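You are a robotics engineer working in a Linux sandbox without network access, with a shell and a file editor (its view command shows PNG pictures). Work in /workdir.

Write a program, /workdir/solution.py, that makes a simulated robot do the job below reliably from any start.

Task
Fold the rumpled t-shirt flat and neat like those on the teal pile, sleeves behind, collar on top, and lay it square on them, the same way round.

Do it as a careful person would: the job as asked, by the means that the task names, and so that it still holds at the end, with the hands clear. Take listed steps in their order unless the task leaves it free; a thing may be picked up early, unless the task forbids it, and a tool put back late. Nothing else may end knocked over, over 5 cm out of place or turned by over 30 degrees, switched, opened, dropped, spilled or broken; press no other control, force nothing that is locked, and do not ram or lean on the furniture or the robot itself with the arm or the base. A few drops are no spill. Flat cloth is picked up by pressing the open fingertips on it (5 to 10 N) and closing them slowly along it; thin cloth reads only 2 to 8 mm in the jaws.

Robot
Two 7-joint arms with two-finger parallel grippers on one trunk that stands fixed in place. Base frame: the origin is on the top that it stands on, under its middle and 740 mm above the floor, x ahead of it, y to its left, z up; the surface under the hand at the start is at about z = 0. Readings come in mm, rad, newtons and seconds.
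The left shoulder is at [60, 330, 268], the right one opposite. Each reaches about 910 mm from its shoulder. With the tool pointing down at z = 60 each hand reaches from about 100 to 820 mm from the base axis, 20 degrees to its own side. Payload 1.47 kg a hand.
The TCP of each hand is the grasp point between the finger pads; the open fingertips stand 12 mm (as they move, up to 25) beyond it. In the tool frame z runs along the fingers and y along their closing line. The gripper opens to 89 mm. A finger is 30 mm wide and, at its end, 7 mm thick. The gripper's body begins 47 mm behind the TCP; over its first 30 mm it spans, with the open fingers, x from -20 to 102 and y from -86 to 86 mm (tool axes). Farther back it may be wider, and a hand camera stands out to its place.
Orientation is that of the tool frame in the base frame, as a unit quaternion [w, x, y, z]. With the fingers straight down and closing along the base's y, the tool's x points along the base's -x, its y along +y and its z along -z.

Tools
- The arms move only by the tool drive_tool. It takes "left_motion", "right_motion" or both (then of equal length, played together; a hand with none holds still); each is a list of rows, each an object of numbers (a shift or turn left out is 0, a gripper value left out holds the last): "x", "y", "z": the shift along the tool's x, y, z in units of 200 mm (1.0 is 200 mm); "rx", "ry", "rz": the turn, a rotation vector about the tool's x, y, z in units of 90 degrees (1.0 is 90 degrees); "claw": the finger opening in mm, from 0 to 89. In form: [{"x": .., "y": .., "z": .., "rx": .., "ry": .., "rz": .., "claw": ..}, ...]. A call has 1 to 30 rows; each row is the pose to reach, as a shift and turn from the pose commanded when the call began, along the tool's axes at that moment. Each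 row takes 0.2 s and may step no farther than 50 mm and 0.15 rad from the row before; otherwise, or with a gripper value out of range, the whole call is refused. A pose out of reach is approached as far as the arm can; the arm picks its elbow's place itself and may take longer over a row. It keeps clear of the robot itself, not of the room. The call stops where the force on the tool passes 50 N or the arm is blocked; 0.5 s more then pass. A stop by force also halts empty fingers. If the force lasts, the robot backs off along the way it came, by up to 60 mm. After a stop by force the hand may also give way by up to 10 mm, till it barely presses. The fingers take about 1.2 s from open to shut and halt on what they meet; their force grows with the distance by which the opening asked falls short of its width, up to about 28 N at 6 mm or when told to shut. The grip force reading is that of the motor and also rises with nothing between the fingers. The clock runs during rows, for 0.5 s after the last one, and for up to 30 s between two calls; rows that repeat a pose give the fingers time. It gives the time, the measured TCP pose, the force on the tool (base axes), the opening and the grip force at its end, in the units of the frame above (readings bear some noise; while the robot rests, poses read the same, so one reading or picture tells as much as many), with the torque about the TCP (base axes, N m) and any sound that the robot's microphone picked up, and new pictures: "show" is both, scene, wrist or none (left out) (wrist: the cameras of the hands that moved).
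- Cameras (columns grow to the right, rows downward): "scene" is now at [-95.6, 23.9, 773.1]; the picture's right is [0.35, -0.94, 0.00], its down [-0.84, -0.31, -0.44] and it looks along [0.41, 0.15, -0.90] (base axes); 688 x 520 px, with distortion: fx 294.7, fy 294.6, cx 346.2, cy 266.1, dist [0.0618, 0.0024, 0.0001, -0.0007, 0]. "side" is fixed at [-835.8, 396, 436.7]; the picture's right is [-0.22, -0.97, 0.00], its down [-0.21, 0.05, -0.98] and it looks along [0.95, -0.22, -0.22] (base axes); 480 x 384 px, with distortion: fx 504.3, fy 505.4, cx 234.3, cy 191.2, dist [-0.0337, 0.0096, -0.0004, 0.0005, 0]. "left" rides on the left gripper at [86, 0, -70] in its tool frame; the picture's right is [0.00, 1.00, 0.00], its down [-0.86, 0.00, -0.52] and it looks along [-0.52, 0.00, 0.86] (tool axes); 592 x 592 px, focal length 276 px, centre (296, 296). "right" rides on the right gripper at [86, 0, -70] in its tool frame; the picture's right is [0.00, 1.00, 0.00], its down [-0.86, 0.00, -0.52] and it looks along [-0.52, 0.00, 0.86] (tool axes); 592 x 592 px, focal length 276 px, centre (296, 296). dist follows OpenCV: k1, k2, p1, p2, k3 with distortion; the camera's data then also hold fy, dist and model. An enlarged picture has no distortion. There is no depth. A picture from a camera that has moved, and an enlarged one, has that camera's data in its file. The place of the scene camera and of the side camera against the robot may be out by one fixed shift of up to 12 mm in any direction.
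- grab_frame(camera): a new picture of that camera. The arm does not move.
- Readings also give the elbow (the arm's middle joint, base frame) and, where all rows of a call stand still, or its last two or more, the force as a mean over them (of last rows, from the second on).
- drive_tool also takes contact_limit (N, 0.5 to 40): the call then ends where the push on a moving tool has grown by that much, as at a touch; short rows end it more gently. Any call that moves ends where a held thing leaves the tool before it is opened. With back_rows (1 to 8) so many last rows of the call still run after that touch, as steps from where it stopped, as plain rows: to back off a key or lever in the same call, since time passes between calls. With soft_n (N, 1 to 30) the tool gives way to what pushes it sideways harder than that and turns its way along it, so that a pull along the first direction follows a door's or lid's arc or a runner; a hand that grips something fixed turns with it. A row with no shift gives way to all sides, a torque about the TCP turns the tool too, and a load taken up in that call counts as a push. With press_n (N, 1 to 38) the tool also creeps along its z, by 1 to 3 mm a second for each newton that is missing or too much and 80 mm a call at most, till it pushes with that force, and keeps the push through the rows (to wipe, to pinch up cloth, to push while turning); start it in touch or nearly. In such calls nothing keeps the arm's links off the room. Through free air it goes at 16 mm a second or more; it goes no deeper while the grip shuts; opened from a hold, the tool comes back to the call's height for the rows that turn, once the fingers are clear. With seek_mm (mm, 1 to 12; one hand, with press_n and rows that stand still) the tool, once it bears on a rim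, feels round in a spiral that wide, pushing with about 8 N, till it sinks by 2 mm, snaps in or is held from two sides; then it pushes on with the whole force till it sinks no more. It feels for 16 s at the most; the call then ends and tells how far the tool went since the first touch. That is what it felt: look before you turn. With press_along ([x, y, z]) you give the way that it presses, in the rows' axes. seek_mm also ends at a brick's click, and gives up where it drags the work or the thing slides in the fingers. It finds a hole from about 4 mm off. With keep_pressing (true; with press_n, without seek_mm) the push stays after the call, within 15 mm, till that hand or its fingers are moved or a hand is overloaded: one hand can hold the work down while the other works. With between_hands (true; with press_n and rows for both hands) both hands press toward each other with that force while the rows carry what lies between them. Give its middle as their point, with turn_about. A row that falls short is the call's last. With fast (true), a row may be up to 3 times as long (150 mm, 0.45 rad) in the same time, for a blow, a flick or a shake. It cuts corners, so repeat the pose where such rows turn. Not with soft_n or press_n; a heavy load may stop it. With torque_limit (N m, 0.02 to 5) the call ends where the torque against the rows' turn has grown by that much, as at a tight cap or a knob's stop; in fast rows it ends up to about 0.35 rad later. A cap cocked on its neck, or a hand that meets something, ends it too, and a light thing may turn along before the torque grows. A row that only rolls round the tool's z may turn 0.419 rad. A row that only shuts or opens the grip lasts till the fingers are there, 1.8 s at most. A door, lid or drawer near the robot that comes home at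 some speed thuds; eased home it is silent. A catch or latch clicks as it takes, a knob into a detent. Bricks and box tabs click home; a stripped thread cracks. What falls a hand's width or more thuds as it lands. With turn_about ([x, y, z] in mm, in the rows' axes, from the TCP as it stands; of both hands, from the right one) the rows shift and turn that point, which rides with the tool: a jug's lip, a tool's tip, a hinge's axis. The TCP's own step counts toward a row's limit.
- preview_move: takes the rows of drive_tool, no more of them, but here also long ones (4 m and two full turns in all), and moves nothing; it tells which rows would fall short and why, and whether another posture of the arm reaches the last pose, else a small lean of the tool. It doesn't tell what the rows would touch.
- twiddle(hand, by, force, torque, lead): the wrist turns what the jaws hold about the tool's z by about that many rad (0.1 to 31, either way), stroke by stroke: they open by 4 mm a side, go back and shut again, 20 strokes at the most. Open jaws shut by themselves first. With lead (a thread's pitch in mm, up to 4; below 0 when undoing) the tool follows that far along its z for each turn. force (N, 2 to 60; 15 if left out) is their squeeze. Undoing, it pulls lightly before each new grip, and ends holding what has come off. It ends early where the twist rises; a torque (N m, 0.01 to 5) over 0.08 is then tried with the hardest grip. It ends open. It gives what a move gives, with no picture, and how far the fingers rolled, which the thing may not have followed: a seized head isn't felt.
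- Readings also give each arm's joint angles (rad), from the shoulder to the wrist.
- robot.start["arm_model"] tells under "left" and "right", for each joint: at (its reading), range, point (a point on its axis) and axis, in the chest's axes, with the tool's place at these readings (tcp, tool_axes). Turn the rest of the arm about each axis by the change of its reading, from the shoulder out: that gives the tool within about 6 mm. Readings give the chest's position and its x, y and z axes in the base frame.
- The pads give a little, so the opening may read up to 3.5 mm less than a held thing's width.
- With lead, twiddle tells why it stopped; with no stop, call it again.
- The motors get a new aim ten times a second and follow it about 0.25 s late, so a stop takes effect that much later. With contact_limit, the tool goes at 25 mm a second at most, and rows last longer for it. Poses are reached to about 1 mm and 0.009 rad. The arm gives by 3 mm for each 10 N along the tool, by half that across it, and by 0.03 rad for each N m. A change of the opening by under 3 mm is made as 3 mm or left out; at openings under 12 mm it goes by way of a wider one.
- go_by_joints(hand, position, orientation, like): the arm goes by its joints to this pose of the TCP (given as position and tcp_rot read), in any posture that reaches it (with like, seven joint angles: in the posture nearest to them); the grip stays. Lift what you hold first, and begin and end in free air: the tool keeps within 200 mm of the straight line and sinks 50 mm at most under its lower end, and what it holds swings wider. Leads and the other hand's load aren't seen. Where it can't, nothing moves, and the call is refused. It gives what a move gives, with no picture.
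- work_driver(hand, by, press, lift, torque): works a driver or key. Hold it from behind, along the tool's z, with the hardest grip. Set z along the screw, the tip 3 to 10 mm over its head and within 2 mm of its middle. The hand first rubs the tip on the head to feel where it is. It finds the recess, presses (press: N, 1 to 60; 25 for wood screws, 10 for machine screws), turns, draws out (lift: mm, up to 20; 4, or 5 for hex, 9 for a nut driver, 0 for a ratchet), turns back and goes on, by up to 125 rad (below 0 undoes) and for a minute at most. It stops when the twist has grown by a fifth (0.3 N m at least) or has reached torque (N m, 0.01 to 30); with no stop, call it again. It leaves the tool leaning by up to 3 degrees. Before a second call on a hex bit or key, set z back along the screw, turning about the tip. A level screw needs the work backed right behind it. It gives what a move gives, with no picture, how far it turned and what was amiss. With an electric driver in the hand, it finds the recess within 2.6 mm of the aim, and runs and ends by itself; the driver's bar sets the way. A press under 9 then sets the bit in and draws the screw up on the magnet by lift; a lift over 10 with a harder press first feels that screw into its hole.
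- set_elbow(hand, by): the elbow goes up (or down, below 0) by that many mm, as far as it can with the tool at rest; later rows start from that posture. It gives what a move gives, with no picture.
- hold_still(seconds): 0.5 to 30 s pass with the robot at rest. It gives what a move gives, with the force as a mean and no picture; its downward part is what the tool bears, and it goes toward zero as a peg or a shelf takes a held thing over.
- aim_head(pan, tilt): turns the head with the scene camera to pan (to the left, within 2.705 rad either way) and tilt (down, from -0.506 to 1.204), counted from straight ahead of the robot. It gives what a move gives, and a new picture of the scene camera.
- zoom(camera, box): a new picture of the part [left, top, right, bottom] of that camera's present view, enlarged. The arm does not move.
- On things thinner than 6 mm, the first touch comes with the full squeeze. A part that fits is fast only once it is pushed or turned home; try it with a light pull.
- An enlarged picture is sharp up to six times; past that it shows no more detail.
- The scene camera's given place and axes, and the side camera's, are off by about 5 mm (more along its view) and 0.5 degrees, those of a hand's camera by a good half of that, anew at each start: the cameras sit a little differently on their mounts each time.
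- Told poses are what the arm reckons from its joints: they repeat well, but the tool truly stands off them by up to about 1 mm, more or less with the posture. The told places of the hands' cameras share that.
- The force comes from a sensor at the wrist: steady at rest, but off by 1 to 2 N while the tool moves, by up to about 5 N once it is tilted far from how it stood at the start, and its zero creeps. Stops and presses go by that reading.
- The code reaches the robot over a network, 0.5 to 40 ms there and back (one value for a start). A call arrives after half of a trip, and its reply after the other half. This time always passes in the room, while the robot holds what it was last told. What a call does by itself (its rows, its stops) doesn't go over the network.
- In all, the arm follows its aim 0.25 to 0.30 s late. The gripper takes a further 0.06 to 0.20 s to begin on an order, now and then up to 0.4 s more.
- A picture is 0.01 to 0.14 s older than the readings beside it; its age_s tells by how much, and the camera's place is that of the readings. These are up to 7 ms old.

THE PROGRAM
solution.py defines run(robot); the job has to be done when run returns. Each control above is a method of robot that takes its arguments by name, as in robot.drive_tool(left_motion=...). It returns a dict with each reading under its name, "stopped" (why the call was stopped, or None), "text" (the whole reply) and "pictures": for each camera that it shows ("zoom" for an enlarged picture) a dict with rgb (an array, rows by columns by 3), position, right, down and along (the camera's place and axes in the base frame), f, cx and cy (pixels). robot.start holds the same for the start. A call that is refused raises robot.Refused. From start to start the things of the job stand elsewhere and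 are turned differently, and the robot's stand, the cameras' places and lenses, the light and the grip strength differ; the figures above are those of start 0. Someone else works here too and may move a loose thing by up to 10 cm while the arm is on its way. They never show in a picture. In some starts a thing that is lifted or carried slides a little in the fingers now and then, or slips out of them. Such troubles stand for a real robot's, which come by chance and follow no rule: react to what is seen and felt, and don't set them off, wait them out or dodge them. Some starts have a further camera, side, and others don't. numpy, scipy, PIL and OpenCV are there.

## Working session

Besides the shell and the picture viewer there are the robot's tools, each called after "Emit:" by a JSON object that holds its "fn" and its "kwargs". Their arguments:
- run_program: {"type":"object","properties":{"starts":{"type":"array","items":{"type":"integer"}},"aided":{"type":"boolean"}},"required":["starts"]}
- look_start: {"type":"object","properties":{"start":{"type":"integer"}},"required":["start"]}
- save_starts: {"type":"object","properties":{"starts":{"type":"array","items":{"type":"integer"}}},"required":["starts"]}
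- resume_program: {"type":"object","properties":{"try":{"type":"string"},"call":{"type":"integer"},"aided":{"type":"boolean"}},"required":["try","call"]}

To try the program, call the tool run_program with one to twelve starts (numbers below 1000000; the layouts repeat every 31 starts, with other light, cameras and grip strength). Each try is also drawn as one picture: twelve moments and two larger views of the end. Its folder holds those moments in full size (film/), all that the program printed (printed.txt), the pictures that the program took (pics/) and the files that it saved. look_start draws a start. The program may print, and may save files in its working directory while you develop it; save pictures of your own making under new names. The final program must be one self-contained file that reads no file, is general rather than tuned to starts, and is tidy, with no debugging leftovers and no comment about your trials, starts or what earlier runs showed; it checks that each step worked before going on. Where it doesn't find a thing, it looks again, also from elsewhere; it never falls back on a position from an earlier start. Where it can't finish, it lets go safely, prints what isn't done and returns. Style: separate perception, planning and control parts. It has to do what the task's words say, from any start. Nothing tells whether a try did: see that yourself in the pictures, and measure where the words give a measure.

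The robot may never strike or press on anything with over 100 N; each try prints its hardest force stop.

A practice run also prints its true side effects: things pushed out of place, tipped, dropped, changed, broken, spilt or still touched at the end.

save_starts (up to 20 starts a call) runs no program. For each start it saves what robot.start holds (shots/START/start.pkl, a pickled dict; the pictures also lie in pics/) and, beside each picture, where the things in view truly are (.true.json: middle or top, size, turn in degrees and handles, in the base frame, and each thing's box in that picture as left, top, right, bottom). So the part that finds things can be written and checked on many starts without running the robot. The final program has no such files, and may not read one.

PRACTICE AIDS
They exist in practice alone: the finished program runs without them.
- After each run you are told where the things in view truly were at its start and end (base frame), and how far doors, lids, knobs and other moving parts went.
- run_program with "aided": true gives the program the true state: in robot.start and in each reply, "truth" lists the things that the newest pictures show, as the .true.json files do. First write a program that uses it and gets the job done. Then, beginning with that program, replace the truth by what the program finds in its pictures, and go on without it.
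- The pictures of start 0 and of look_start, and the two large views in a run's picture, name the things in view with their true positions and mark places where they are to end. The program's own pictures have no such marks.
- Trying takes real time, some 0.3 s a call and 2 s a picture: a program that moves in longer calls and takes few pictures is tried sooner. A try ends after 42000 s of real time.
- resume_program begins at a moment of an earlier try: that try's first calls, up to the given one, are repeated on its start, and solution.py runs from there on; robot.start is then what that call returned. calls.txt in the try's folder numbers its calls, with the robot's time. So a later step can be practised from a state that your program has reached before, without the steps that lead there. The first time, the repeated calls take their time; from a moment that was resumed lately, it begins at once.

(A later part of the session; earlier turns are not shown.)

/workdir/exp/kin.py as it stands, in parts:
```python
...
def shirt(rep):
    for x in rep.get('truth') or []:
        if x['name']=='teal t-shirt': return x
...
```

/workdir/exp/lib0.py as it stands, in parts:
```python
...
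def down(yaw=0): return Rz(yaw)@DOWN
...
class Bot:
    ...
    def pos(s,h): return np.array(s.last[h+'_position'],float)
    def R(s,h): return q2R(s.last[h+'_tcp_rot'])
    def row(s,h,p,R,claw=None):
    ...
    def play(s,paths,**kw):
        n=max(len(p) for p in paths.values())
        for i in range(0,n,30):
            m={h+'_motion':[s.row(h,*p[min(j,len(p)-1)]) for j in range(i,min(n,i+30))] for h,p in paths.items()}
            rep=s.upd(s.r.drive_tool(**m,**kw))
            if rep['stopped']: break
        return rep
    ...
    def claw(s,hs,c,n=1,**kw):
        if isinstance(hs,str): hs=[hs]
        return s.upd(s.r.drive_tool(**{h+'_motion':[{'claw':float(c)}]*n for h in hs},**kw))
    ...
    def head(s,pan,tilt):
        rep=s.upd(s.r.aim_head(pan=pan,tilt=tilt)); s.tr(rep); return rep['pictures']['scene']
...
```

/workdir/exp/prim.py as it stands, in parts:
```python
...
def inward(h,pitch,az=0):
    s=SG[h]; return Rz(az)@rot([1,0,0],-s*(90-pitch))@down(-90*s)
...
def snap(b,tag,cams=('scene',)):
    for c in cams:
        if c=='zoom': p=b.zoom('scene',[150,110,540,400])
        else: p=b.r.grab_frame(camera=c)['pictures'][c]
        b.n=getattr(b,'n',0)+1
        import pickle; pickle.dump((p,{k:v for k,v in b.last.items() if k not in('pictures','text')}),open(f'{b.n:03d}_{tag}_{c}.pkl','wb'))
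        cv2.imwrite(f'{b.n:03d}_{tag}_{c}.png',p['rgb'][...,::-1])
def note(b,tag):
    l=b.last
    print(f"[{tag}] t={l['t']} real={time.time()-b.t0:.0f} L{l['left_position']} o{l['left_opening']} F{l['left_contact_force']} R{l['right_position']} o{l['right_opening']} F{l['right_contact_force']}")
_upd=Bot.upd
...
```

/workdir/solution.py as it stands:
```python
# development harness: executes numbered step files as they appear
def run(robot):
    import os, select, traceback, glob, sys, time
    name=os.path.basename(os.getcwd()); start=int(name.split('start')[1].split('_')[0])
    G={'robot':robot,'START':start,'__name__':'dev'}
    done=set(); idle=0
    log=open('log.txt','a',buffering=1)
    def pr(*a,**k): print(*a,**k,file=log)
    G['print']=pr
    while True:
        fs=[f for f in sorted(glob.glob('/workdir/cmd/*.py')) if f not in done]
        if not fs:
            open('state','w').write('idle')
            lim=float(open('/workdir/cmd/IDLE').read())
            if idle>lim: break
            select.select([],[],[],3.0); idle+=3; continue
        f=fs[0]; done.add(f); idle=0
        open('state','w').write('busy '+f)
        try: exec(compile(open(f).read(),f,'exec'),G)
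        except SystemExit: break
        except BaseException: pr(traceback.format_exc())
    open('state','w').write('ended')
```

View /workdir/view/a.png

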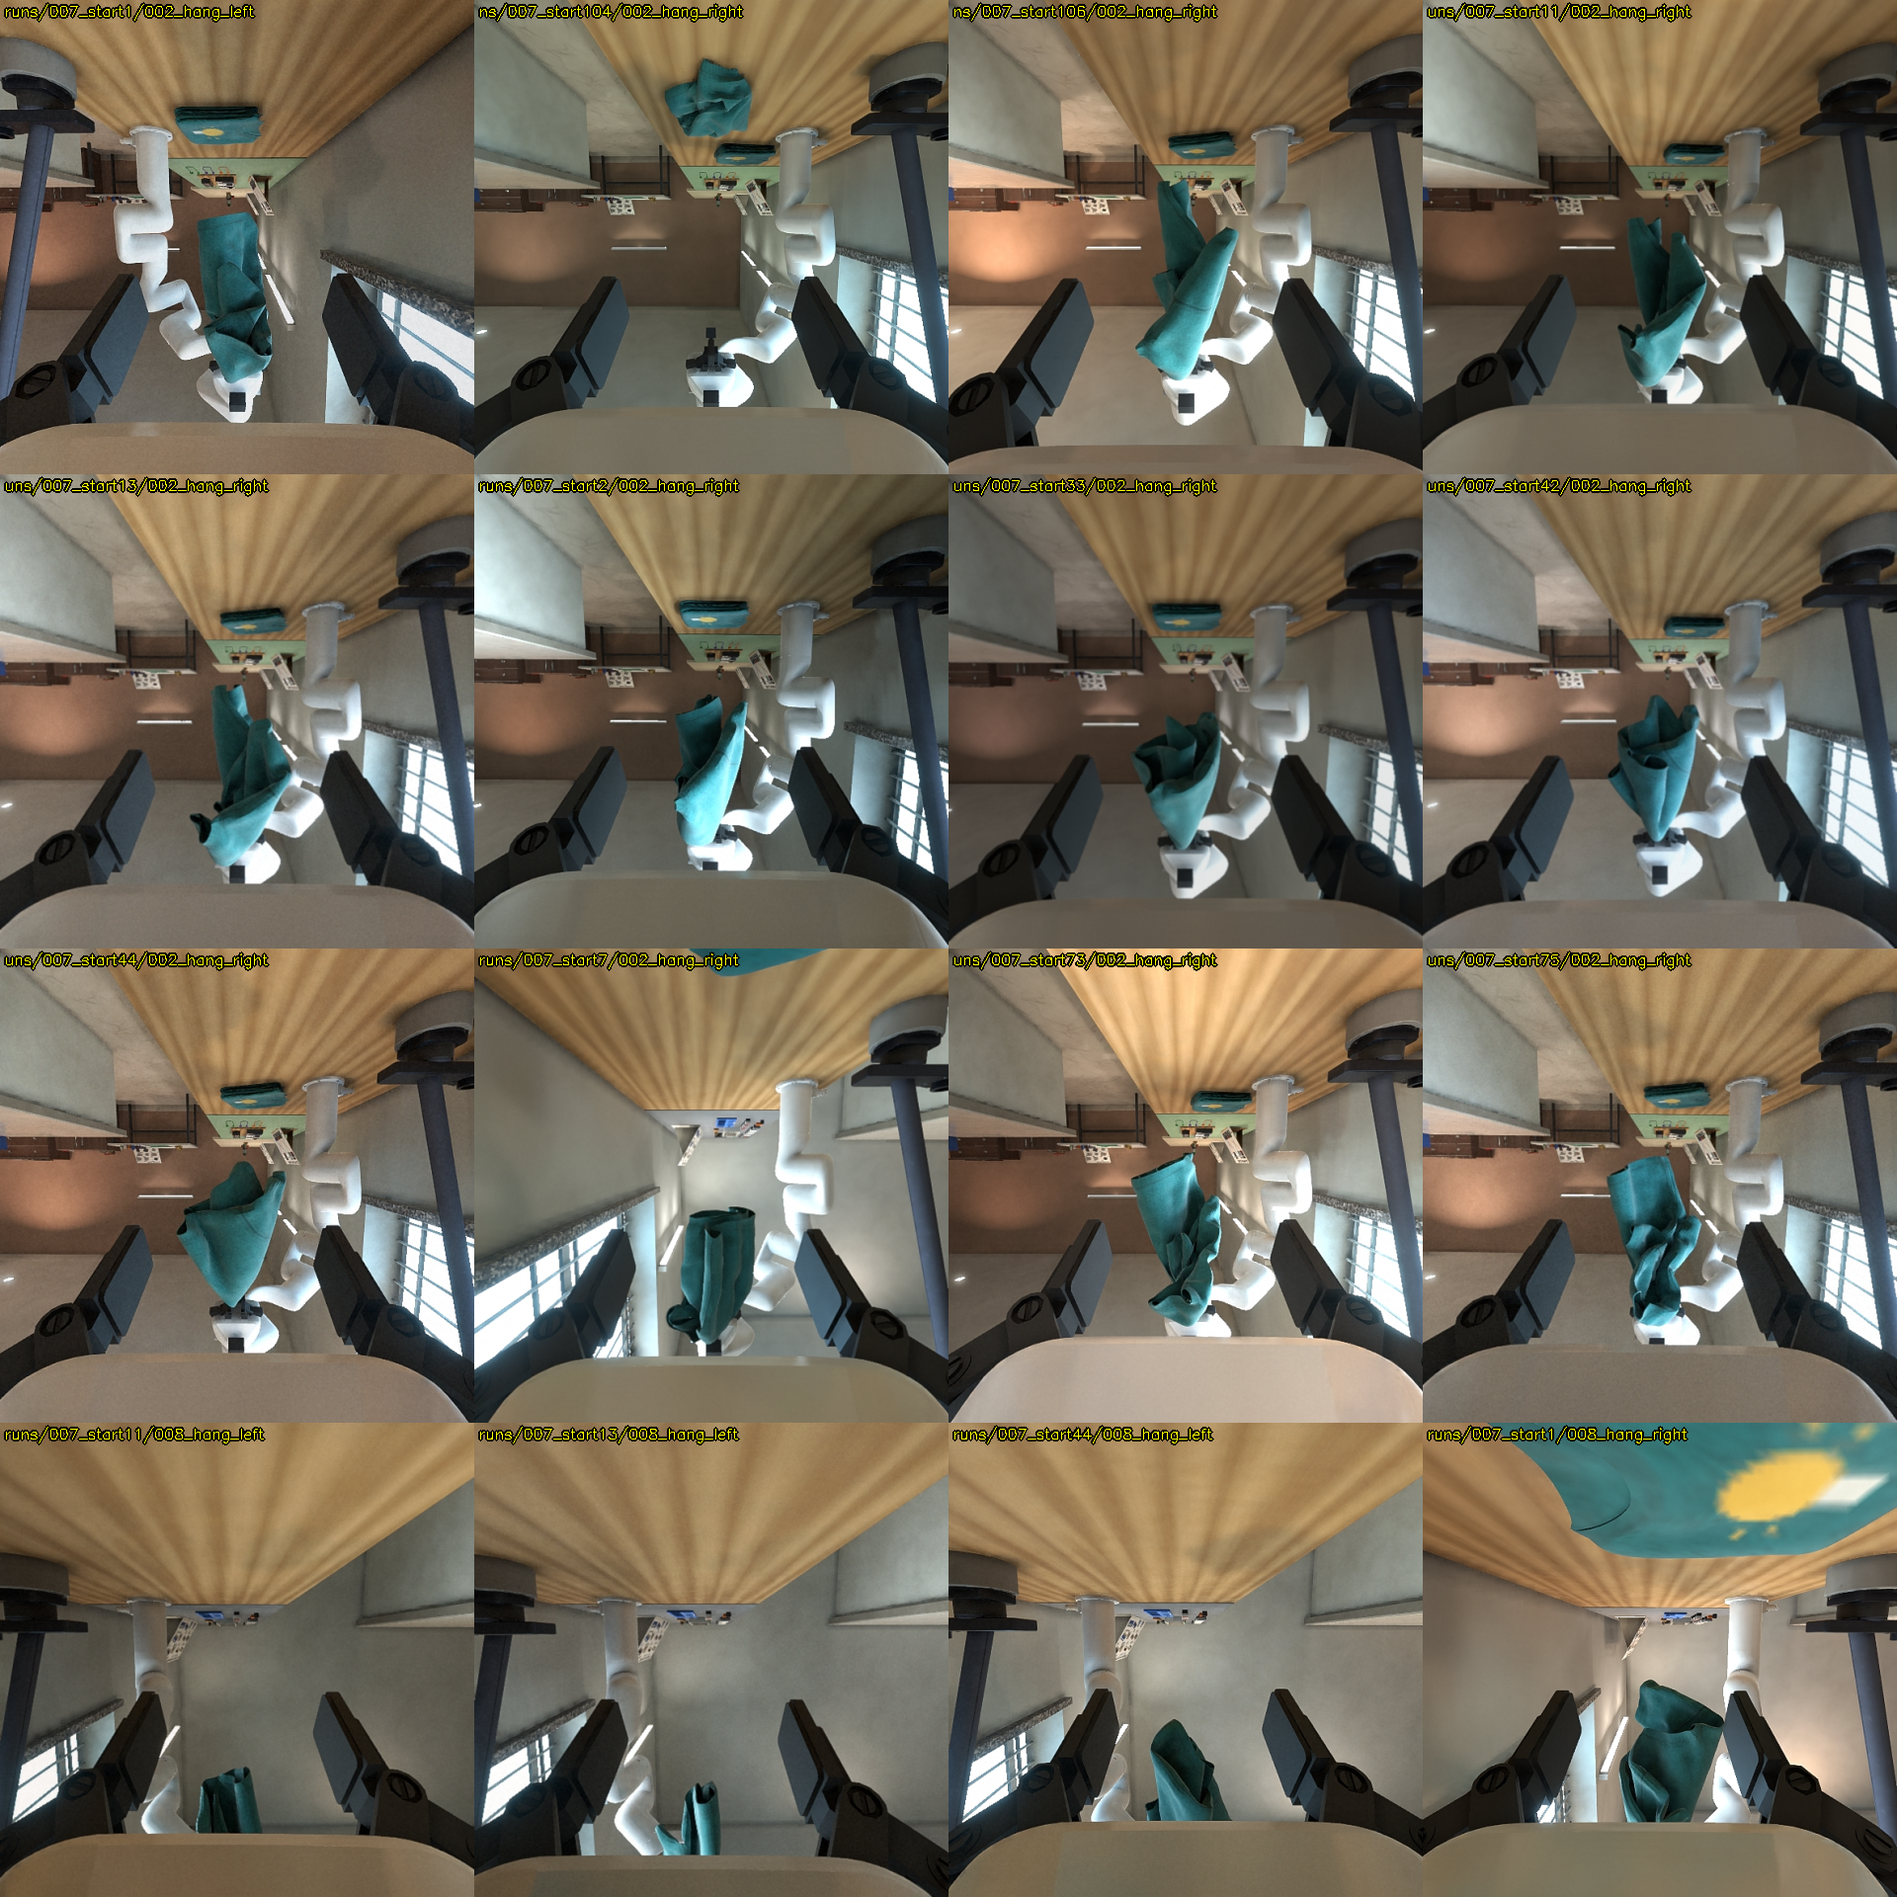

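```bash
cd /workdir; cat > exp/prim2.py <<'E'
def ori(yaw,lean=(0,0)):
    l=np.array(lean,float); n=np.linalg.norm(l)
    return (rot([l[1],-l[0],0],n) if n>1e-6 else np.eye(3))@down(yaw)
YAW0={'left':270.,'right':90.}
def IN(h,pitch): return dict(yaw=YAW0[h],lean=(0,-SG[h]*(90-pitch)))
class B2(Bot):
    def __init__(s,robot):
        super().__init__(robot); s.par={}; s.kin={k:Kin(robot.start,k) for k in HANDS}
    def jgo(s,h,p,yaw,lean=(0,0)):
        goj(s,h,p,ori(yaw,lean)); s.par[h]=np.array([yaw,*lean],float)
    def mv(s,step=48,turn=8.0,**kw):
        goals={h:(kw.pop(h) if isinstance(kw[h],list) else [kw.pop(h)]) for h in HANDS if kw.get(h) is not None}
        for h in HANDS: kw.pop(h,None)
        cur={h:(s.pos(h),s.par[h]) for h in goals}; out={h:[] for h in goals}
        for k in range(max(len(g) for g in goals.values())):
            n=1; seg={}
            for h,g in goals.items():
                w=g[k] if k<len(g) else {}
                p=np.array(w.get('p',cur[h][0]),float); a=np.array([w.get('yaw',cur[h][1][0]),*w.get('lean',cur[h][1][1:])],float)
                n=max(n,w.get('n',1),int(np.ceil(np.linalg.norm(p-cur[h][0])/w.get('step',step))),int(np.ceil(np.linalg.norm(a-cur[h][1])/turn))); seg[h]=(p,a,w.get('claw'))
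            for h,(p,a,c) in seg.items():
                for i in range(1,n+1):
                    ai=cur[h][1]+(a-cur[h][1])*i/n
                    out[h].append((cur[h][0]+(p-cur[h][0])*i/n,ori(ai[0],ai[1:]),c))
                cur[h]=(p,a)
        for h in goals: s.par[h]=cur[h][1]
        r=s.play(out,**kw)
        for h in goals:
            e=np.linalg.norm(s.pos(h)-cur[h][0])
            if e>4: print('   short',h,round(e,1),cur[h][0].round(),s.last[h+'_joint angles'])
            if s.last[h+'_elbow'][0]<-70: print('   elbow',h,s.last[h+'_elbow'])
        return r
def pick_yaw(h,p,c,other=None):
    az=np.degrees(np.arctan2(p[1]-330*SG[h],p[0]-60)); a=np.degrees(np.arctan2(c[1],c[0]))-90
    best=None
    for k in range(-2,5):
        y=a+180*k
        if not az+18<y<az+342: continue
        cost=abs(y-az-180)/180
        if other is not None:
            d=np.array(other[:2])-p[:2]; cost+=2*(down(y)[:2,0]@d)/np.linalg.norm(d)
        if best is None or cost<best[0]: best=(cost,y)
    return best[1]
def near_lean(h,p,lim=235):
    d=np.array(p[:2])-V(60,330*SG[h]); r=np.linalg.norm(d)
    return (0,0) if r>lim else tuple(-d/r*min(30,np.degrees((lim-r)/230)))
def pinch(b,pts,cs,w=40,mode='press',z0=0,above=90):
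    hs=list(pts); g={}
    for h in hs:
        p=V(*pts[h][:2],0); o=pts[OTHER[h]] if len(hs)==2 else None
        y=pick_yaw(h,p,cs[h],o); cur=b.pos(h)
        g[h]=[dict(p=V(cur[0],cur[1],max(cur[2],above))),dict(p=p+V(0,0,z0+above),yaw=y,lean=near_lean(h,p),claw=w),dict(p=p+V(0,0,z0+(31 if mode=='press' else 23.5)),step=35)]
    b.mv(**g); note(b,'atpinch')
    if mode=='press':
        rows=[{'claw':float(w)}]*3+[{'claw':float(c)} for c in (w*.75,w*.5,w*.25,0)]
        b.upd(b.r.drive_tool(**{h+'_motion':rows for h in hs},press_n=7))
    else: b.claw(hs,0)
    note(b,'pinched'); snap(b,'pinched',hs)
def release(b,hs,w=45,up=90):
    b.claw(hs,w); b.mv(**{h:dict(p=b.pos(h)+V(0,0,up)) for h in hs})
def clear(b,yc=0):
    b.mv(**{h:dict(p=V(400,SG[h]*300+yc*0.5,260),yaw=YAW0[h],lean=(0,0)) for h in HANDS}); note(b,'clear')
    t=T(b); snap(b,'look',('scene','zoom','left','right')); return t
def frame(t):
    C=np.array(t['own_corners']); N=np.array(t['neck']); m=(C[0]+C[1])/2
    u=(N-m)[:2]; L=np.linalg.norm(u); u/=L; v=V(u[1],-u[0])
    if v[0]<0: v=-v
    print('   frame L',round(L),'hem',np.linalg.norm(C[0]-C[1]).round(),'span',np.linalg.norm(C[2]-C[3]).round(),[((c-m)[:2]@np.array([v,u]).T).round().tolist() for c in C])
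    return m[:2],u,v,L,C
def two(pa,pb):
    return ('left','right') if pa[1]>pb[1] else ('right','left')
def P3(p,z): return V(p[0],p[1],z)
def arc(p0,p1,hgt,z1,n=6):
    out=[]
    for k in range(1,n+1):
        a=np.pi*k/n; f=(1-np.cos(a))/2
        out.append(dict(p=P3(p0[:2]+(p1[:2]-p0[:2])*f,25+(z1-25)*f+hgt*np.sin(a))))
    return out
E
cat > cmd/001.py <<'E'
for f in ('lib0','kin','prim','prim2'): exec(open(f'/workdir/exp/{f}.py').read(),globals())
b=B2(robot); b.T=shirt(robot.start)
VAR={7:'SSa',38:'SSb',1:'SSa',19:'SSb',11:'HSover',42:'HSunder',73:'HSover',13:'HSunder',44:'HSover',75:'HSunder',30:'HSunder',61:'HSover'}[START]
MODE='press' if START%2 else 'pos'
print(VAR,MODE)
YC=110 if VAR[:2]=='SS' else 0
t=b.T; c=V(*t['centre']); S=V(*t['own_corners'][3]); tip=V(*t['corners'][0])
p=(S+tip)/2*0.85+c*0.15; d=(tip-c)[:2]; d/=np.linalg.norm(d)
A='left' if p[1]>0 else 'right'; B=OTHER[A]; s=SG[A]
b.jgo(B,V(400,-s*200,240),**IN(B,25))
b.jgo(A,P3(p,150),pick_yaw(A,p,V(-d[1],d[0])))
b.head(0,0.9); note(b,'ready'); snap(b,'crumple',(A,))
pinch(b,{A:p},{A:V(-d[1],d[0])},w=50,mode=MODE,z0=3)
b.mv(**{A:[dict(p=P3(c,250)),dict(p=V(370,s*110,690),**IN(A,45))]}); b.upd(robot.hold_still(seconds=0.7)); note(b,'hung')
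t=T(b); snap(b,'hang',('scene',A,B))
C=np.array(t['own_corners']); i=int(np.argmin(C[:,2])); print('lowest',i,C[i])
if C[i][2]<100: raise SystemExit
R=inward(B,25); z=R[:,2]; q=C[i]+V(0,0,12)
b.mv(**{B:[dict(p=q-z*70,claw=80),dict(p=q+z*5)]}); b.claw(B,0); note(b,'caught')
D=np.linalg.norm(b.pos(A)-b.pos(B)); w=(D+15)/2; print('D',D)
b.mv(**{h:[dict(p=V(400,YC+SG[h]*170,400),**IN(h,55)),dict(p=V(450,YC+SG[h]*w,330),**IN(h,80))] for h in HANDS}); note(b,'diag')
t=T(b); snap(b,'diag')
if min(b.last['left_opening'],b.last['right_opening'])<0.5: raise SystemExit
b.mv(**{h:[dict(p=V(470,YC+SG[h]*w,280)),dict(p=V(300 if YC else 275,YC+SG[h]*w,70),**IN(h,90))] for h in HANDS}); note(b,'laid')
t=T(b); snap(b,'diaglaid',('scene','zoom'))
free=B if VAR[:2]=='SS' else A; keep=OTHER[free]
b.claw(free,45); b.mv(**{free:dict(p=b.pos(free)+V(30,0,90))})
t=T(b); snap(b,'released',('zoom',))
C=np.array(t['own_corners']); S2=C[2]; N=V(*t['neck']); dd=(S2-V(*t['centre']))[:2]; dd/=np.linalg.norm(dd)
if VAR[:2]=='HS':
    b.mv(**{keep:dict(p=V(330,SG[keep]*330,120))}) if False else None
pinch(b,{free:S2[:2]-dd*15},{free:V(1,0)},mode=MODE)
span=440 if VAR[:2]=='SS' else 300
b.mv(**{h:[dict(p=P3(b.pos(h),200)),dict(p=V(450,YC+SG[h]*span*0.45,460),**IN(h,80)),dict(p=V(450,YC+SG[h]*span/2,460))] for h in HANDS})
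b.upd(robot.hold_still(seconds=0.7)); note(b,'second')
t=T(b); snap(b,'second',('scene','left','right','side'))
if min(b.last['left_opening'],b.last['right_opening'])<0.5: raise SystemExit
if VAR[:2]=='SS':
    b.mv(**{h:[dict(p=V(590,YC+SG[h]*span/2,420)),dict(p=V(275,YC+SG[h]*span/2,60),**IN(h,90)),dict(p=V(262,YC+SG[h]*span/2,32))] for h in HANDS})
else:
    b.mv(**{h:[dict(p=V(570,SG[h]*span/2,420)),dict(p=V(230,SG[h]*span/2,60),**IN(h,90)),dict(p=V(165,SG[h]*span/2,32),lean=(-15,0))] for h in HANDS})
note(b,'flat'); release(b,HANDS); b.head(0,1.1); t=clear(b,YC)
m,u,v,L,C=frame(t)
E
cat > cmd/002.py <<'E'
W=np.linalg.norm(C[0]-C[1])/2
def at(a,l): return m+v*a+u*l
if VAR=='SSa':
    if v[1]<0: v=-v
    SL={h:(C[2] if (C[2][1]>C[3][1])==(h=='left') else C[3])[:2] for h in HANDS}
    HM={h:(C[0] if (C[0][1]>C[1][1])==(h=='left') else C[1])[:2] for h in HANDS}
    def mir(p,h): a=(p-m)@v; return p-2*(a-SG[h]*88)*v
    for h in HANDS:
        p=SL[h]-v*SG[h]*15-u*25; pinch(b,{h:p},{h:v},mode=MODE)
        b.mv(**{h:arc(p,mir(p,h)+v*SG[h]*10,75,36)}); release(b,[h]); b.mv(**{h:dict(p=V(400,SG[h]*300+55,220))})
    T(b); snap(b,'sleeves',('zoom',))
    P={h:HM[h]-v*SG[h]*8+u*20 for h in HANDS}; pinch(b,P,{h:v for h in HANDS},mode=MODE)
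    b.mv(**{h:arc(P[h],mir(P[h],h)+v*SG[h]*35,35,31) for h in HANDS}); note(b,'hemin'); snap(b,'hemin',('zoom','left','right')); release(b,HANDS); clear(b,YC)
elif VAR=='SSb':
    HM={h:(C[0] if (C[0][1]>C[1][1])==(h=='left') else C[1])[:2] for h in HANDS}
    if v[1]<0: v=-v
    P={h:HM[h]-v*SG[h]*18+u*10 for h in HANDS}; pinch(b,P,{h:u for h in HANDS},mode=MODE)
    b.mv(**{h:[dict(p=V(480,YC+SG[h]*(W-18),250)),dict(p=V(450,YC+SG[h]*(W-15),480))] for h in HANDS}); b.upd(robot.hold_still(seconds=0.7))
    b.head(0,0.8); T(b); snap(b,'hemhold',('scene','side'))
    b.mv(**{h:[dict(p=V(590,YC+SG[h]*(W-15),420)),dict(p=V(260,YC+SG[h]*(W-15),60)),dict(p=V(235,YC+SG[h]*(W-15),32))] for h in HANDS})
    release(b,HANDS); b.head(0,1.1); t=clear(b,YC); m,u,v,L,C=frame(t)
elif VAR=='HSover':
    for sd in (-1,1):
        Hc=max(C[:2],key=lambda q:sd*(q[:2]-m)@v)[:2]
        p0=Hc-v*sd*8+u*20; p1=at(sd*(W+15),L-70)
        if p1[0]>480: p1=p1-v*(p1[0]-480)
        h0,h1=two(p0,p1); P={h0:p0,h1:p1}; pinch(b,P,{h:v for h in HANDS},mode=MODE)
        def mir(p): a=(p-m)@v; return p-2*(a-sd*88)*v
        b.mv(**{h0:arc(p0,mir(p0),45,32),h1:arc(p1,mir(p1),60,34)}); note(b,'over'); snap(b,'over',('zoom',))
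        release(b,HANDS); clear(b)
else:
    for sd in (-1,1):
        p0=at(sd*88,18); p1=at(sd*88,L-22)
        h0,h1=two(p0,p1); P={h0:p0,h1:p1}; pinch(b,P,{h:v for h in HANDS},mode=MODE)
        b.mv(**{h:dict(p=P3(P[h]-v*sd*110,185)) for h in HANDS}); b.upd(robot.hold_still(seconds=0.5)); note(b,'up'); T(b); snap(b,'up',('scene','left','right'))
        b.mv(**{h:[dict(p=P3(P[h]-v*sd*15,50)),dict(p=P3(P[h]+v*sd*10,34))] for h in HANDS}); note(b,'under')
        release(b,HANDS); t=clear(b)
        N=V(*t['neck'])[:2]; m=N-u*L
if VAR[:2]=='HS':
    p=at(0,L-229); h='left' if u[1]<0 else 'right'
    pinch(b,{h:p},{h:u},mode=MODE,z0=3,w=50)
    b.mv(**{h:dict(p=P3(p+u*100,290))}); b.upd(robot.hold_still(seconds=0.5)); note(b,'up'); T(b); snap(b,'up',('scene','left','right'))
    b.mv(**{h:[dict(p=P3(p+u*230,260)),dict(p=P3(p+u*20,60)),dict(p=P3(p,38))]}); release(b,[h]); clear(b)
E
echo 0 > cmd/IDLE; cat > /tmp/t.py <<'E'
for f in ('lib0','kin','prim','prim2'): exec(open(f'/workdir/exp/{f}.py').read(),globals())
np.set_printoptions(precision=2,suppress=True,linewidth=160)
for h in HANDS: print(np.abs(ori(**IN(h,25))-inward(h,25)).max())
K={h:Kin(MODEL,h) for h in HANDS}
for h,p,o in [('right',(400,-200,240),IN('right',25)),('right',(350,100,200),IN('right',25)),('left',(370,110,690),IN('left',45)),('left',(300,360,70),IN('left',90)),('left',(275,250,70),IN('left',90)),('left',(262,330,32),IN('left',90)),('left',(165,150,32),dict(yaw=270,lean=(-15,0))),('left',(590,330,420),IN('left',80)),('right',(590,-110,420),IN('right',80)),('left',(400,300,260),IN('left',90)),('left',(450,150,460),IN('left',80))]:
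    best=None
    for q5 in (0,1.3,-1.3):
      for q7 in (-2,0,2):
        q,e=K[h].ik(V(*p),ori(**o),q=[.6,0,0,2,q5,1.2,q7],it=200)
        c=e+abs(q[4])*.01
        if best is None or c<best[0]: best=(c,q,e)
    q0,e0=K[h].ik(V(*p),ori(**o))
    print(h,p,best[1],round(best[2],1),K[h].fk(best[1])[2][3].round(),'| default',q0,round(e0,1))
E
python3 /tmp/t.py
```

```text
4.440892098500626e-16
0.0
right (400, -200, 240) [-0.25 -0.22 -0.    2.53  1.09  1.45  0.81] 0.0 [  49. -327.  566.] | default [-0.25 -0.22  0.    2.53  1.09  1.45  0.81] 0.0
right (350, 100, 200) [ 0.5   0.37  0.    2.34 -1.3  -0.97 -2.68] 0.0 [ 197. -255.  522.] | default [ 0.77 -0.02 -0.    2.45  1.87  0.75  0.76] 0.0
left (370, 110, 690) [ 0.07 -0.1   0.    1.01  0.88  1.98  2.11] 0.0 [ 83. 328. 565.] | default [ 0.07 -0.1  -0.    1.01  0.88  1.98  2.11] 0.0
left (300, 360, 70) [-0.12 -0.51 -0.    3.03  0.    0.62  1.45] 0.0 [-36. 318. 550.] | default [-0.12 -0.51 -0.    3.03  0.    0.62  1.45] 0.0
left (275, 250, 70) [ 0.36 -0.58  0.    3.07  0.    0.65  1.93] 0.0 [-48. 370. 542.] | default [ 0.36 -0.58 -0.    3.07  0.    0.65  1.93] 0.0
left (262, 330, 32) [ 0.   -0.52 -0.    3.13  0.    0.48  1.57] 51.7 [-41. 330. 548.] | default [ 0.   -0.52 -0.    3.13  0.    0.48  1.57] 51.7
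left (165, 150, 32) [ 0.9  -0.32 -0.    3.02  0.35  0.64  2.17] 0.0 [ 34. 363. 563.] | default [ 0.9  -0.32 -0.    3.02  0.35  0.64  2.17] 0.0
left (590, 330, 420) [-0.08  0.27 -0.    1.15  0.18  1.73  1.51] 0.0 [188. 341. 537.] | default [-0.08  0.27  0.    1.15  0.18  1.73  1.51] 0.0
right (590, -110, 420) [0.32 0.39 0.   0.99 0.17 1.7  1.92] 0.0 [ 213. -279.  519.] | default [0.32 0.39 0.   0.99 0.17 1.7  1.92] 0.0
left (400, 300, 260) [ 0.09 -0.46 -0.    2.39  0.    1.21  1.66] 0.0 [-22. 337. 554.] | default [ 0.09 -0.46 -0.    2.39  0.    1.21  1.66] 0.0
left (450, 150, 460) [ 0.34 -0.14  0.    1.54  0.17  1.68  1.93] 0.0 [ 72. 326. 566.] | default [ 0.34 -0.14 -0.    1.54  0.17  1.68  1.93] 0.0
```

```bash
cd /workdir; sed -i 's/lim=235/lim=243/' exp/prim2.py; python3 - <<'E'
s=open('cmd/001.py').read()
s=s.replace("dict(p=V(275,YC+SG[h]*span/2,60),**IN(h,90)),dict(p=V(262,YC+SG[h]*span/2,32))","dict(p=V(275,YC+SG[h]*span/2,60),lean=(-14,0)),dict(p=V(255,YC+SG[h]*span/2,32))")
s=s.replace("dict(p=V(300 if YC else 275,YC+SG[h]*w,70),**IN(h,90))","dict(p=V(290 if YC else 265,YC+SG[h]*w,70),lean=(-10,0))")
open('cmd/001.py','w').write(s)
s=open('cmd/002.py').read()
s=s.replace("dict(p=V(260,YC+SG[h]*(W-15),60)),","dict(p=V(260,YC+SG[h]*(W-15),60),lean=(-14,0)),")
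open('cmd/002.py','w').write(s)
E
mkdir -p /tmp/dry_start7 && cat > tools/dry.py <<'E'
# kinematic stub: only catches Python errors and refused rows
import sys,os,pickle,numpy as np,json
from scipy.spatial.transform import Rotation as Rot
s=int(sys.argv[1]); d=pickle.load(open(f'/workdir/shots/{s%31}/start.pkl','rb'))
d['truth']=json.load(open(f'/workdir/shots/{s%31}/pics/000_scene.true.json'))['things']
class R:
    start=d; n=0
    def __init__(s): s.st={k:v for k,v in d.items()}; s.st['text']=''
    def rep(s):
        r=dict(s.st); r['pictures']=dict(d['pictures'],zoom=d['pictures']['scene'])
        t=dict(d['truth'][0]); s.n+=1
        t['own_corners']=[[200,150,200],[490,150,210],[570,-170,300],[120,-170,300]]; t['neck']=[345,-235,0]; r['truth']=[t]; return r
    def drive_tool(s,left_motion=None,right_motion=None,**k):
        for h,m in (('left',left_motion),('right',right_motion)):
            if not m: continue
            assert len(m)<=30
            a=np.array([[r.get(k,0) for k in('x','y','z','rx','ry','rz')] for r in m]); b=np.vstack([np.zeros(6),a])
            assert np.linalg.norm(np.diff(b[:,:3],axis=0),axis=1).max()*200<=50,'step'
            rr=Rot.from_rotvec(b[:,3:]*np.pi/2); assert (rr[:-1].inv()*rr[1:]).magnitude().max()<=0.15,('turn',(rr[:-1].inv()*rr[1:]).magnitude().max())
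            q=s.st[h+'_tcp_rot']; R0=Rot.from_quat([*q[1:],q[0]])
            s.st[h+'_position']=(np.array(s.st[h+'_position'])+R0.apply(a[-1,:3]*200)).round(1).tolist(); q=(R0*rr[-1]).as_quat(); s.st[h+'_tcp_rot']=[q[3],*q[:3]]
        s.st['t']=round(s.st['t']+.5+.2*len(left_motion or right_motion),1); return s.rep()
    def go_by_joints(s,hand,position,orientation,like): s.st[hand+'_position']=position; s.st[hand+'_tcp_rot']=orientation; return s.rep()
    def __getattr__(s,k): return lambda **kw: s.rep()
os.makedirs(f'/tmp/dry_start{s}',exist_ok=True); os.chdir(f'/tmp/dry_start{s}'); os.system('rm -f log.txt')
exec(open('/workdir/solution.py').read()); run(R()); os.system('grep -A12 Traceback log.txt; tail -1 log.txt | cut -c1-100; grep "^\\[" log.txt | tail -1 | cut -c1-30')
E
for s in 7 38 11 42; do python3 tools/dry.py $s; done
```

```text
   T [[200, 150, 200], [490, 150, 210], [570, -170, 300], [120, -170, 300]] neck [345, -235, 0] open
[clear] t=85.0 real=0 L[400.0,
   frame L 385 hem 290.0 span 450.0 [[-145.0, 0.0], [145.0, 0.0], [225.0, 320.0], [-225.0, 320.0]]
[clear] t=62.1 real=0 L[400.0,
   T [[200, 150, 200], [490, 150, 210], [570, -170, 300], [120, -170, 300]] neck [345, -235, 0] open
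[clear] t=72.3 real=1 L[400.0,
   T [[200, 150, 200], [490, 150, 210], [570, -170, 300], [120, -170, 300]] neck [345, -235, 0] open
[clear] t=69.1 real=1 L[400.0,
```

```bash
cd /workdir; ls; ls cmd exp tools runs; cat solution.py; cat cmd/001.py cmd/002.py; cat cmd/IDLE
```

```text
cmd
exp
pics
runs
shots
solution.py
start0
tools
view
cmd:
001.py
002.py
IDLE

exp:
e1.py
e2.py
e3.py
harness.py
kin.py
lib0.py
prim.py
prim2.py

runs:
002_start1
004_start7
005_start2
005_start4
005_start7
006_start7
007_start1
007_start104
007_start106
007_start11
007_start13
007_start2
007_start33
007_start42
007_start44
007_start7
007_start73
007_start75

tools:
dry.py
geo.py
mont.py
# development harness: executes numbered step files as they appear
def run(robot):
    import os, select, traceback, glob, sys, time
    name=os.path.basename(os.getcwd()); start=int(name.split('start')[1].split('_')[0])
    G={'robot':robot,'START':start,'__name__':'dev'}
    done=set(); idle=0
    log=open('log.txt','a',buffering=1)
    def pr(*a,**k): print(*a,**k,file=log)
    G['print']=pr
    while True:
        fs=[f for f in sorted(glob.glob('/workdir/cmd/*.py')) if f not in done]
        if not fs:
            open('state','w').write('idle')
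            lim=float(open('/workdir/cmd/IDLE').read())
            if idle>lim: break
            select.select([],[],[],3.0); idle+=3; continue
        f=fs[0]; done.add(f); idle=0
        open('state','w').write('busy '+f)
        try: exec(compile(open(f).read(),f,'exec'),G)
        except SystemExit: break
        except BaseException: pr(traceback.format_exc())
    open('state','w').write('ended')
for f in ('lib0','kin','prim','prim2'): exec(open(f'/workdir/exp/{f}.py').read(),globals())
b=B2(robot); b.T=shirt(robot.start)
VAR={7:'SSa',38:'SSb',1:'SSa',19:'SSb',11:'HSover',42:'HSunder',73:'HSover',13:'HSunder',44:'HSover',75:'HSunder',30:'HSunder',61:'HSover'}[START]
MODE='press' if START%2 else 'pos'
print(VAR,MODE)
YC=110 if VAR[:2]=='SS' else 0
t=b.T; c=V(*t['centre']); S=V(*t['own_corners'][3]); tip=V(*t['corners'][0])
p=(S+tip)/2*0.85+c*0.15; d=(tip-c)[:2]; d/=np.linalg.norm(d)
A='left' if p[1]>0 else 'right'; B=OTHER[A]; s=SG[A]
b.jgo(B,V(400,-s*200,240),**IN(B,25))
b.jgo(A,P3(p,150),pick_yaw(A,p,V(-d[1],d[0])))
b.head(0,0.9); note(b,'ready'); snap(b,'crumple',(A,))
pinch(b,{A:p},{A:V(-d[1],d[0])},w=50,mode=MODE,z0=3)
b.mv(**{A:[dict(p=P3(c,250)),dict(p=V(370,s*110,690),**IN(A,45))]}); b.upd(robot.hold_still(seconds=0.7)); note(b,'hung')
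t=T(b); snap(b,'hang',('scene',A,B))
C=np.array(t['own_corners']); i=int(np.argmin(C[:,2])); print('lowest',i,C[i])
if C[i][2]<100: raise SystemExit
R=inward(B,25); z=R[:,2]; q=C[i]+V(0,0,12)
b.mv(**{B:[dict(p=q-z*70,claw=80),dict(p=q+z*5)]}); b.claw(B,0); note(b,'caught')
D=np.linalg.norm(b.pos(A)-b.pos(B)); w=(D+15)/2; print('D',D)
b.mv(**{h:[dict(p=V(400,YC+SG[h]*170,400),**IN(h,55)),dict(p=V(450,YC+SG[h]*w,330),**IN(h,80))] for h in HANDS}); note(b,'diag')
t=T(b); snap(b,'diag')
if min(b.last['left_opening'],b.last['right_opening'])<0.5: raise SystemExit
b.mv(**{h:[dict(p=V(470,YC+SG[h]*w,280)),dict(p=V(290 if YC else 265,YC+SG[h]*w,70),lean=(-10,0))] for h in HANDS}); note(b,'laid')
t=T(b); snap(b,'diaglaid',('scene','zoom'))
free=B if VAR[:2]=='SS' else A; keep=OTHER[free]
b.claw(free,45); b.mv(**{free:dict(p=b.pos(free)+V(30,0,90))})
t=T(b); snap(b,'released',('zoom',))
C=np.array(t['own_corners']); S2=C[2]; N=V(*t['neck']); dd=(S2-V(*t['centre']))[:2]; dd/=np.linalg.norm(dd)
if VAR[:2]=='HS':
    b.mv(**{keep:dict(p=V(330,SG[keep]*330,120))}) if False else None
pinch(b,{free:S2[:2]-dd*15},{free:V(1,0)},mode=MODE)
span=440 if VAR[:2]=='SS' else 300
b.mv(**{h:[dict(p=P3(b.pos(h),200)),dict(p=V(450,YC+SG[h]*span*0.45,460),**IN(h,80)),dict(p=V(450,YC+SG[h]*span/2,460))] for h in HANDS})
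b.upd(robot.hold_still(seconds=0.7)); note(b,'second')
t=T(b); snap(b,'second',('scene','left','right','side'))
if min(b.last['left_opening'],b.last['right_opening'])<0.5: raise SystemExit
if VAR[:2]=='SS':
    b.mv(**{h:[dict(p=V(590,YC+SG[h]*span/2,420)),dict(p=V(275,YC+SG[h]*span/2,60),lean=(-14,0)),dict(p=V(255,YC+SG[h]*span/2,32))] for h in HANDS})
else:
    b.mv(**{h:[dict(p=V(570,SG[h]*span/2,420)),dict(p=V(230,SG[h]*span/2,60),**IN(h,90)),dict(p=V(165,SG[h]*span/2,32),lean=(-15,0))] for h in HANDS})
note(b,'flat'); release(b,HANDS); b.head(0,1.1); t=clear(b,YC)
m,u,v,L,C=frame(t)
W=np.linalg.norm(C[0]-C[1])/2
def at(a,l): return m+v*a+u*l
if VAR=='SSa':
    if v[1]<0: v=-v
    SL={h:(C[2] if (C[2][1]>C[3][1])==(h=='left') else C[3])[:2] for h in HANDS}
    HM={h:(C[0] if (C[0][1]>C[1][1])==(h=='left') else C[1])[:2] for h in HANDS}
    def mir(p,h): a=(p-m)@v; return p-2*(a-SG[h]*88)*v
    for h in HANDS:
        p=SL[h]-v*SG[h]*15-u*25; pinch(b,{h:p},{h:v},mode=MODE)
        b.mv(**{h:arc(p,mir(p,h)+v*SG[h]*10,75,36)}); release(b,[h]); b.mv(**{h:dict(p=V(400,SG[h]*300+55,220))})
    T(b); snap(b,'sleeves',('zoom',))
    P={h:HM[h]-v*SG[h]*8+u*20 for h in HANDS}; pinch(b,P,{h:v for h in HANDS},mode=MODE)
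    b.mv(**{h:arc(P[h],mir(P[h],h)+v*SG[h]*35,35,31) for h in HANDS}); note(b,'hemin'); snap(b,'hemin',('zoom','left','right')); release(b,HANDS); clear(b,YC)
elif VAR=='SSb':
    HM={h:(C[0] if (C[0][1]>C[1][1])==(h=='left') else C[1])[:2] for h in HANDS}
    if v[1]<0: v=-v
    P={h:HM[h]-v*SG[h]*18+u*10 for h in HANDS}; pinch(b,P,{h:u for h in HANDS},mode=MODE)
    b.mv(**{h:[dict(p=V(480,YC+SG[h]*(W-18),250)),dict(p=V(450,YC+SG[h]*(W-15),480))] for h in HANDS}); b.upd(robot.hold_still(seconds=0.7))
    b.head(0,0.8); T(b); snap(b,'hemhold',('scene','side'))
    b.mv(**{h:[dict(p=V(590,YC+SG[h]*(W-15),420)),dict(p=V(260,YC+SG[h]*(W-15),60),lean=(-14,0)),dict(p=V(235,YC+SG[h]*(W-15),32))] for h in HANDS})
    release(b,HANDS); b.head(0,1.1); t=clear(b,YC); m,u,v,L,C=frame(t)
elif VAR=='HSover':
    for sd in (-1,1):
        Hc=max(C[:2],key=lambda q:sd*(q[:2]-m)@v)[:2]
        p0=Hc-v*sd*8+u*20; p1=at(sd*(W+15),L-70)
        if p1[0]>480: p1=p1-v*(p1[0]-480)
        h0,h1=two(p0,p1); P={h0:p0,h1:p1}; pinch(b,P,{h:v for h in HANDS},mode=MODE)
        def mir(p): a=(p-m)@v; return p-2*(a-sd*88)*v
        b.mv(**{h0:arc(p0,mir(p0),45,32),h1:arc(p1,mir(p1),60,34)}); note(b,'over'); snap(b,'over',('zoom',))
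        release(b,HANDS); clear(b)
else:
    for sd in (-1,1):
        p0=at(sd*88,18); p1=at(sd*88,L-22)
        h0,h1=two(p0,p1); P={h0:p0,h1:p1}; pinch(b,P,{h:v for h in HANDS},mode=MODE)
        b.mv(**{h:dict(p=P3(P[h]-v*sd*110,185)) for h in HANDS}); b.upd(robot.hold_still(seconds=0.5)); note(b,'up'); T(b); snap(b,'up',('scene','left','right'))
        b.mv(**{h:[dict(p=P3(P[h]-v*sd*15,50)),dict(p=P3(P[h]+v*sd*10,34))] for h in HANDS}); note(b,'under')
        release(b,HANDS); t=clear(b)
        N=V(*t['neck'])[:2]; m=N-u*L
if VAR[:2]=='HS':
    p=at(0,L-229); h='left' if u[1]<0 else 'right'
    pinch(b,{h:p},{h:u},mode=MODE,z0=3,w=50)
    b.mv(**{h:dict(p=P3(p+u*100,290))}); b.upd(robot.hold_still(seconds=0.5)); note(b,'up'); T(b); snap(b,'up',('scene','left','right'))
    b.mv(**{h:[dict(p=P3(p+u*230,260)),dict(p=P3(p+u*20,60)),dict(p=P3(p,38))]}); release(b,[h]); clear(b)
0
```

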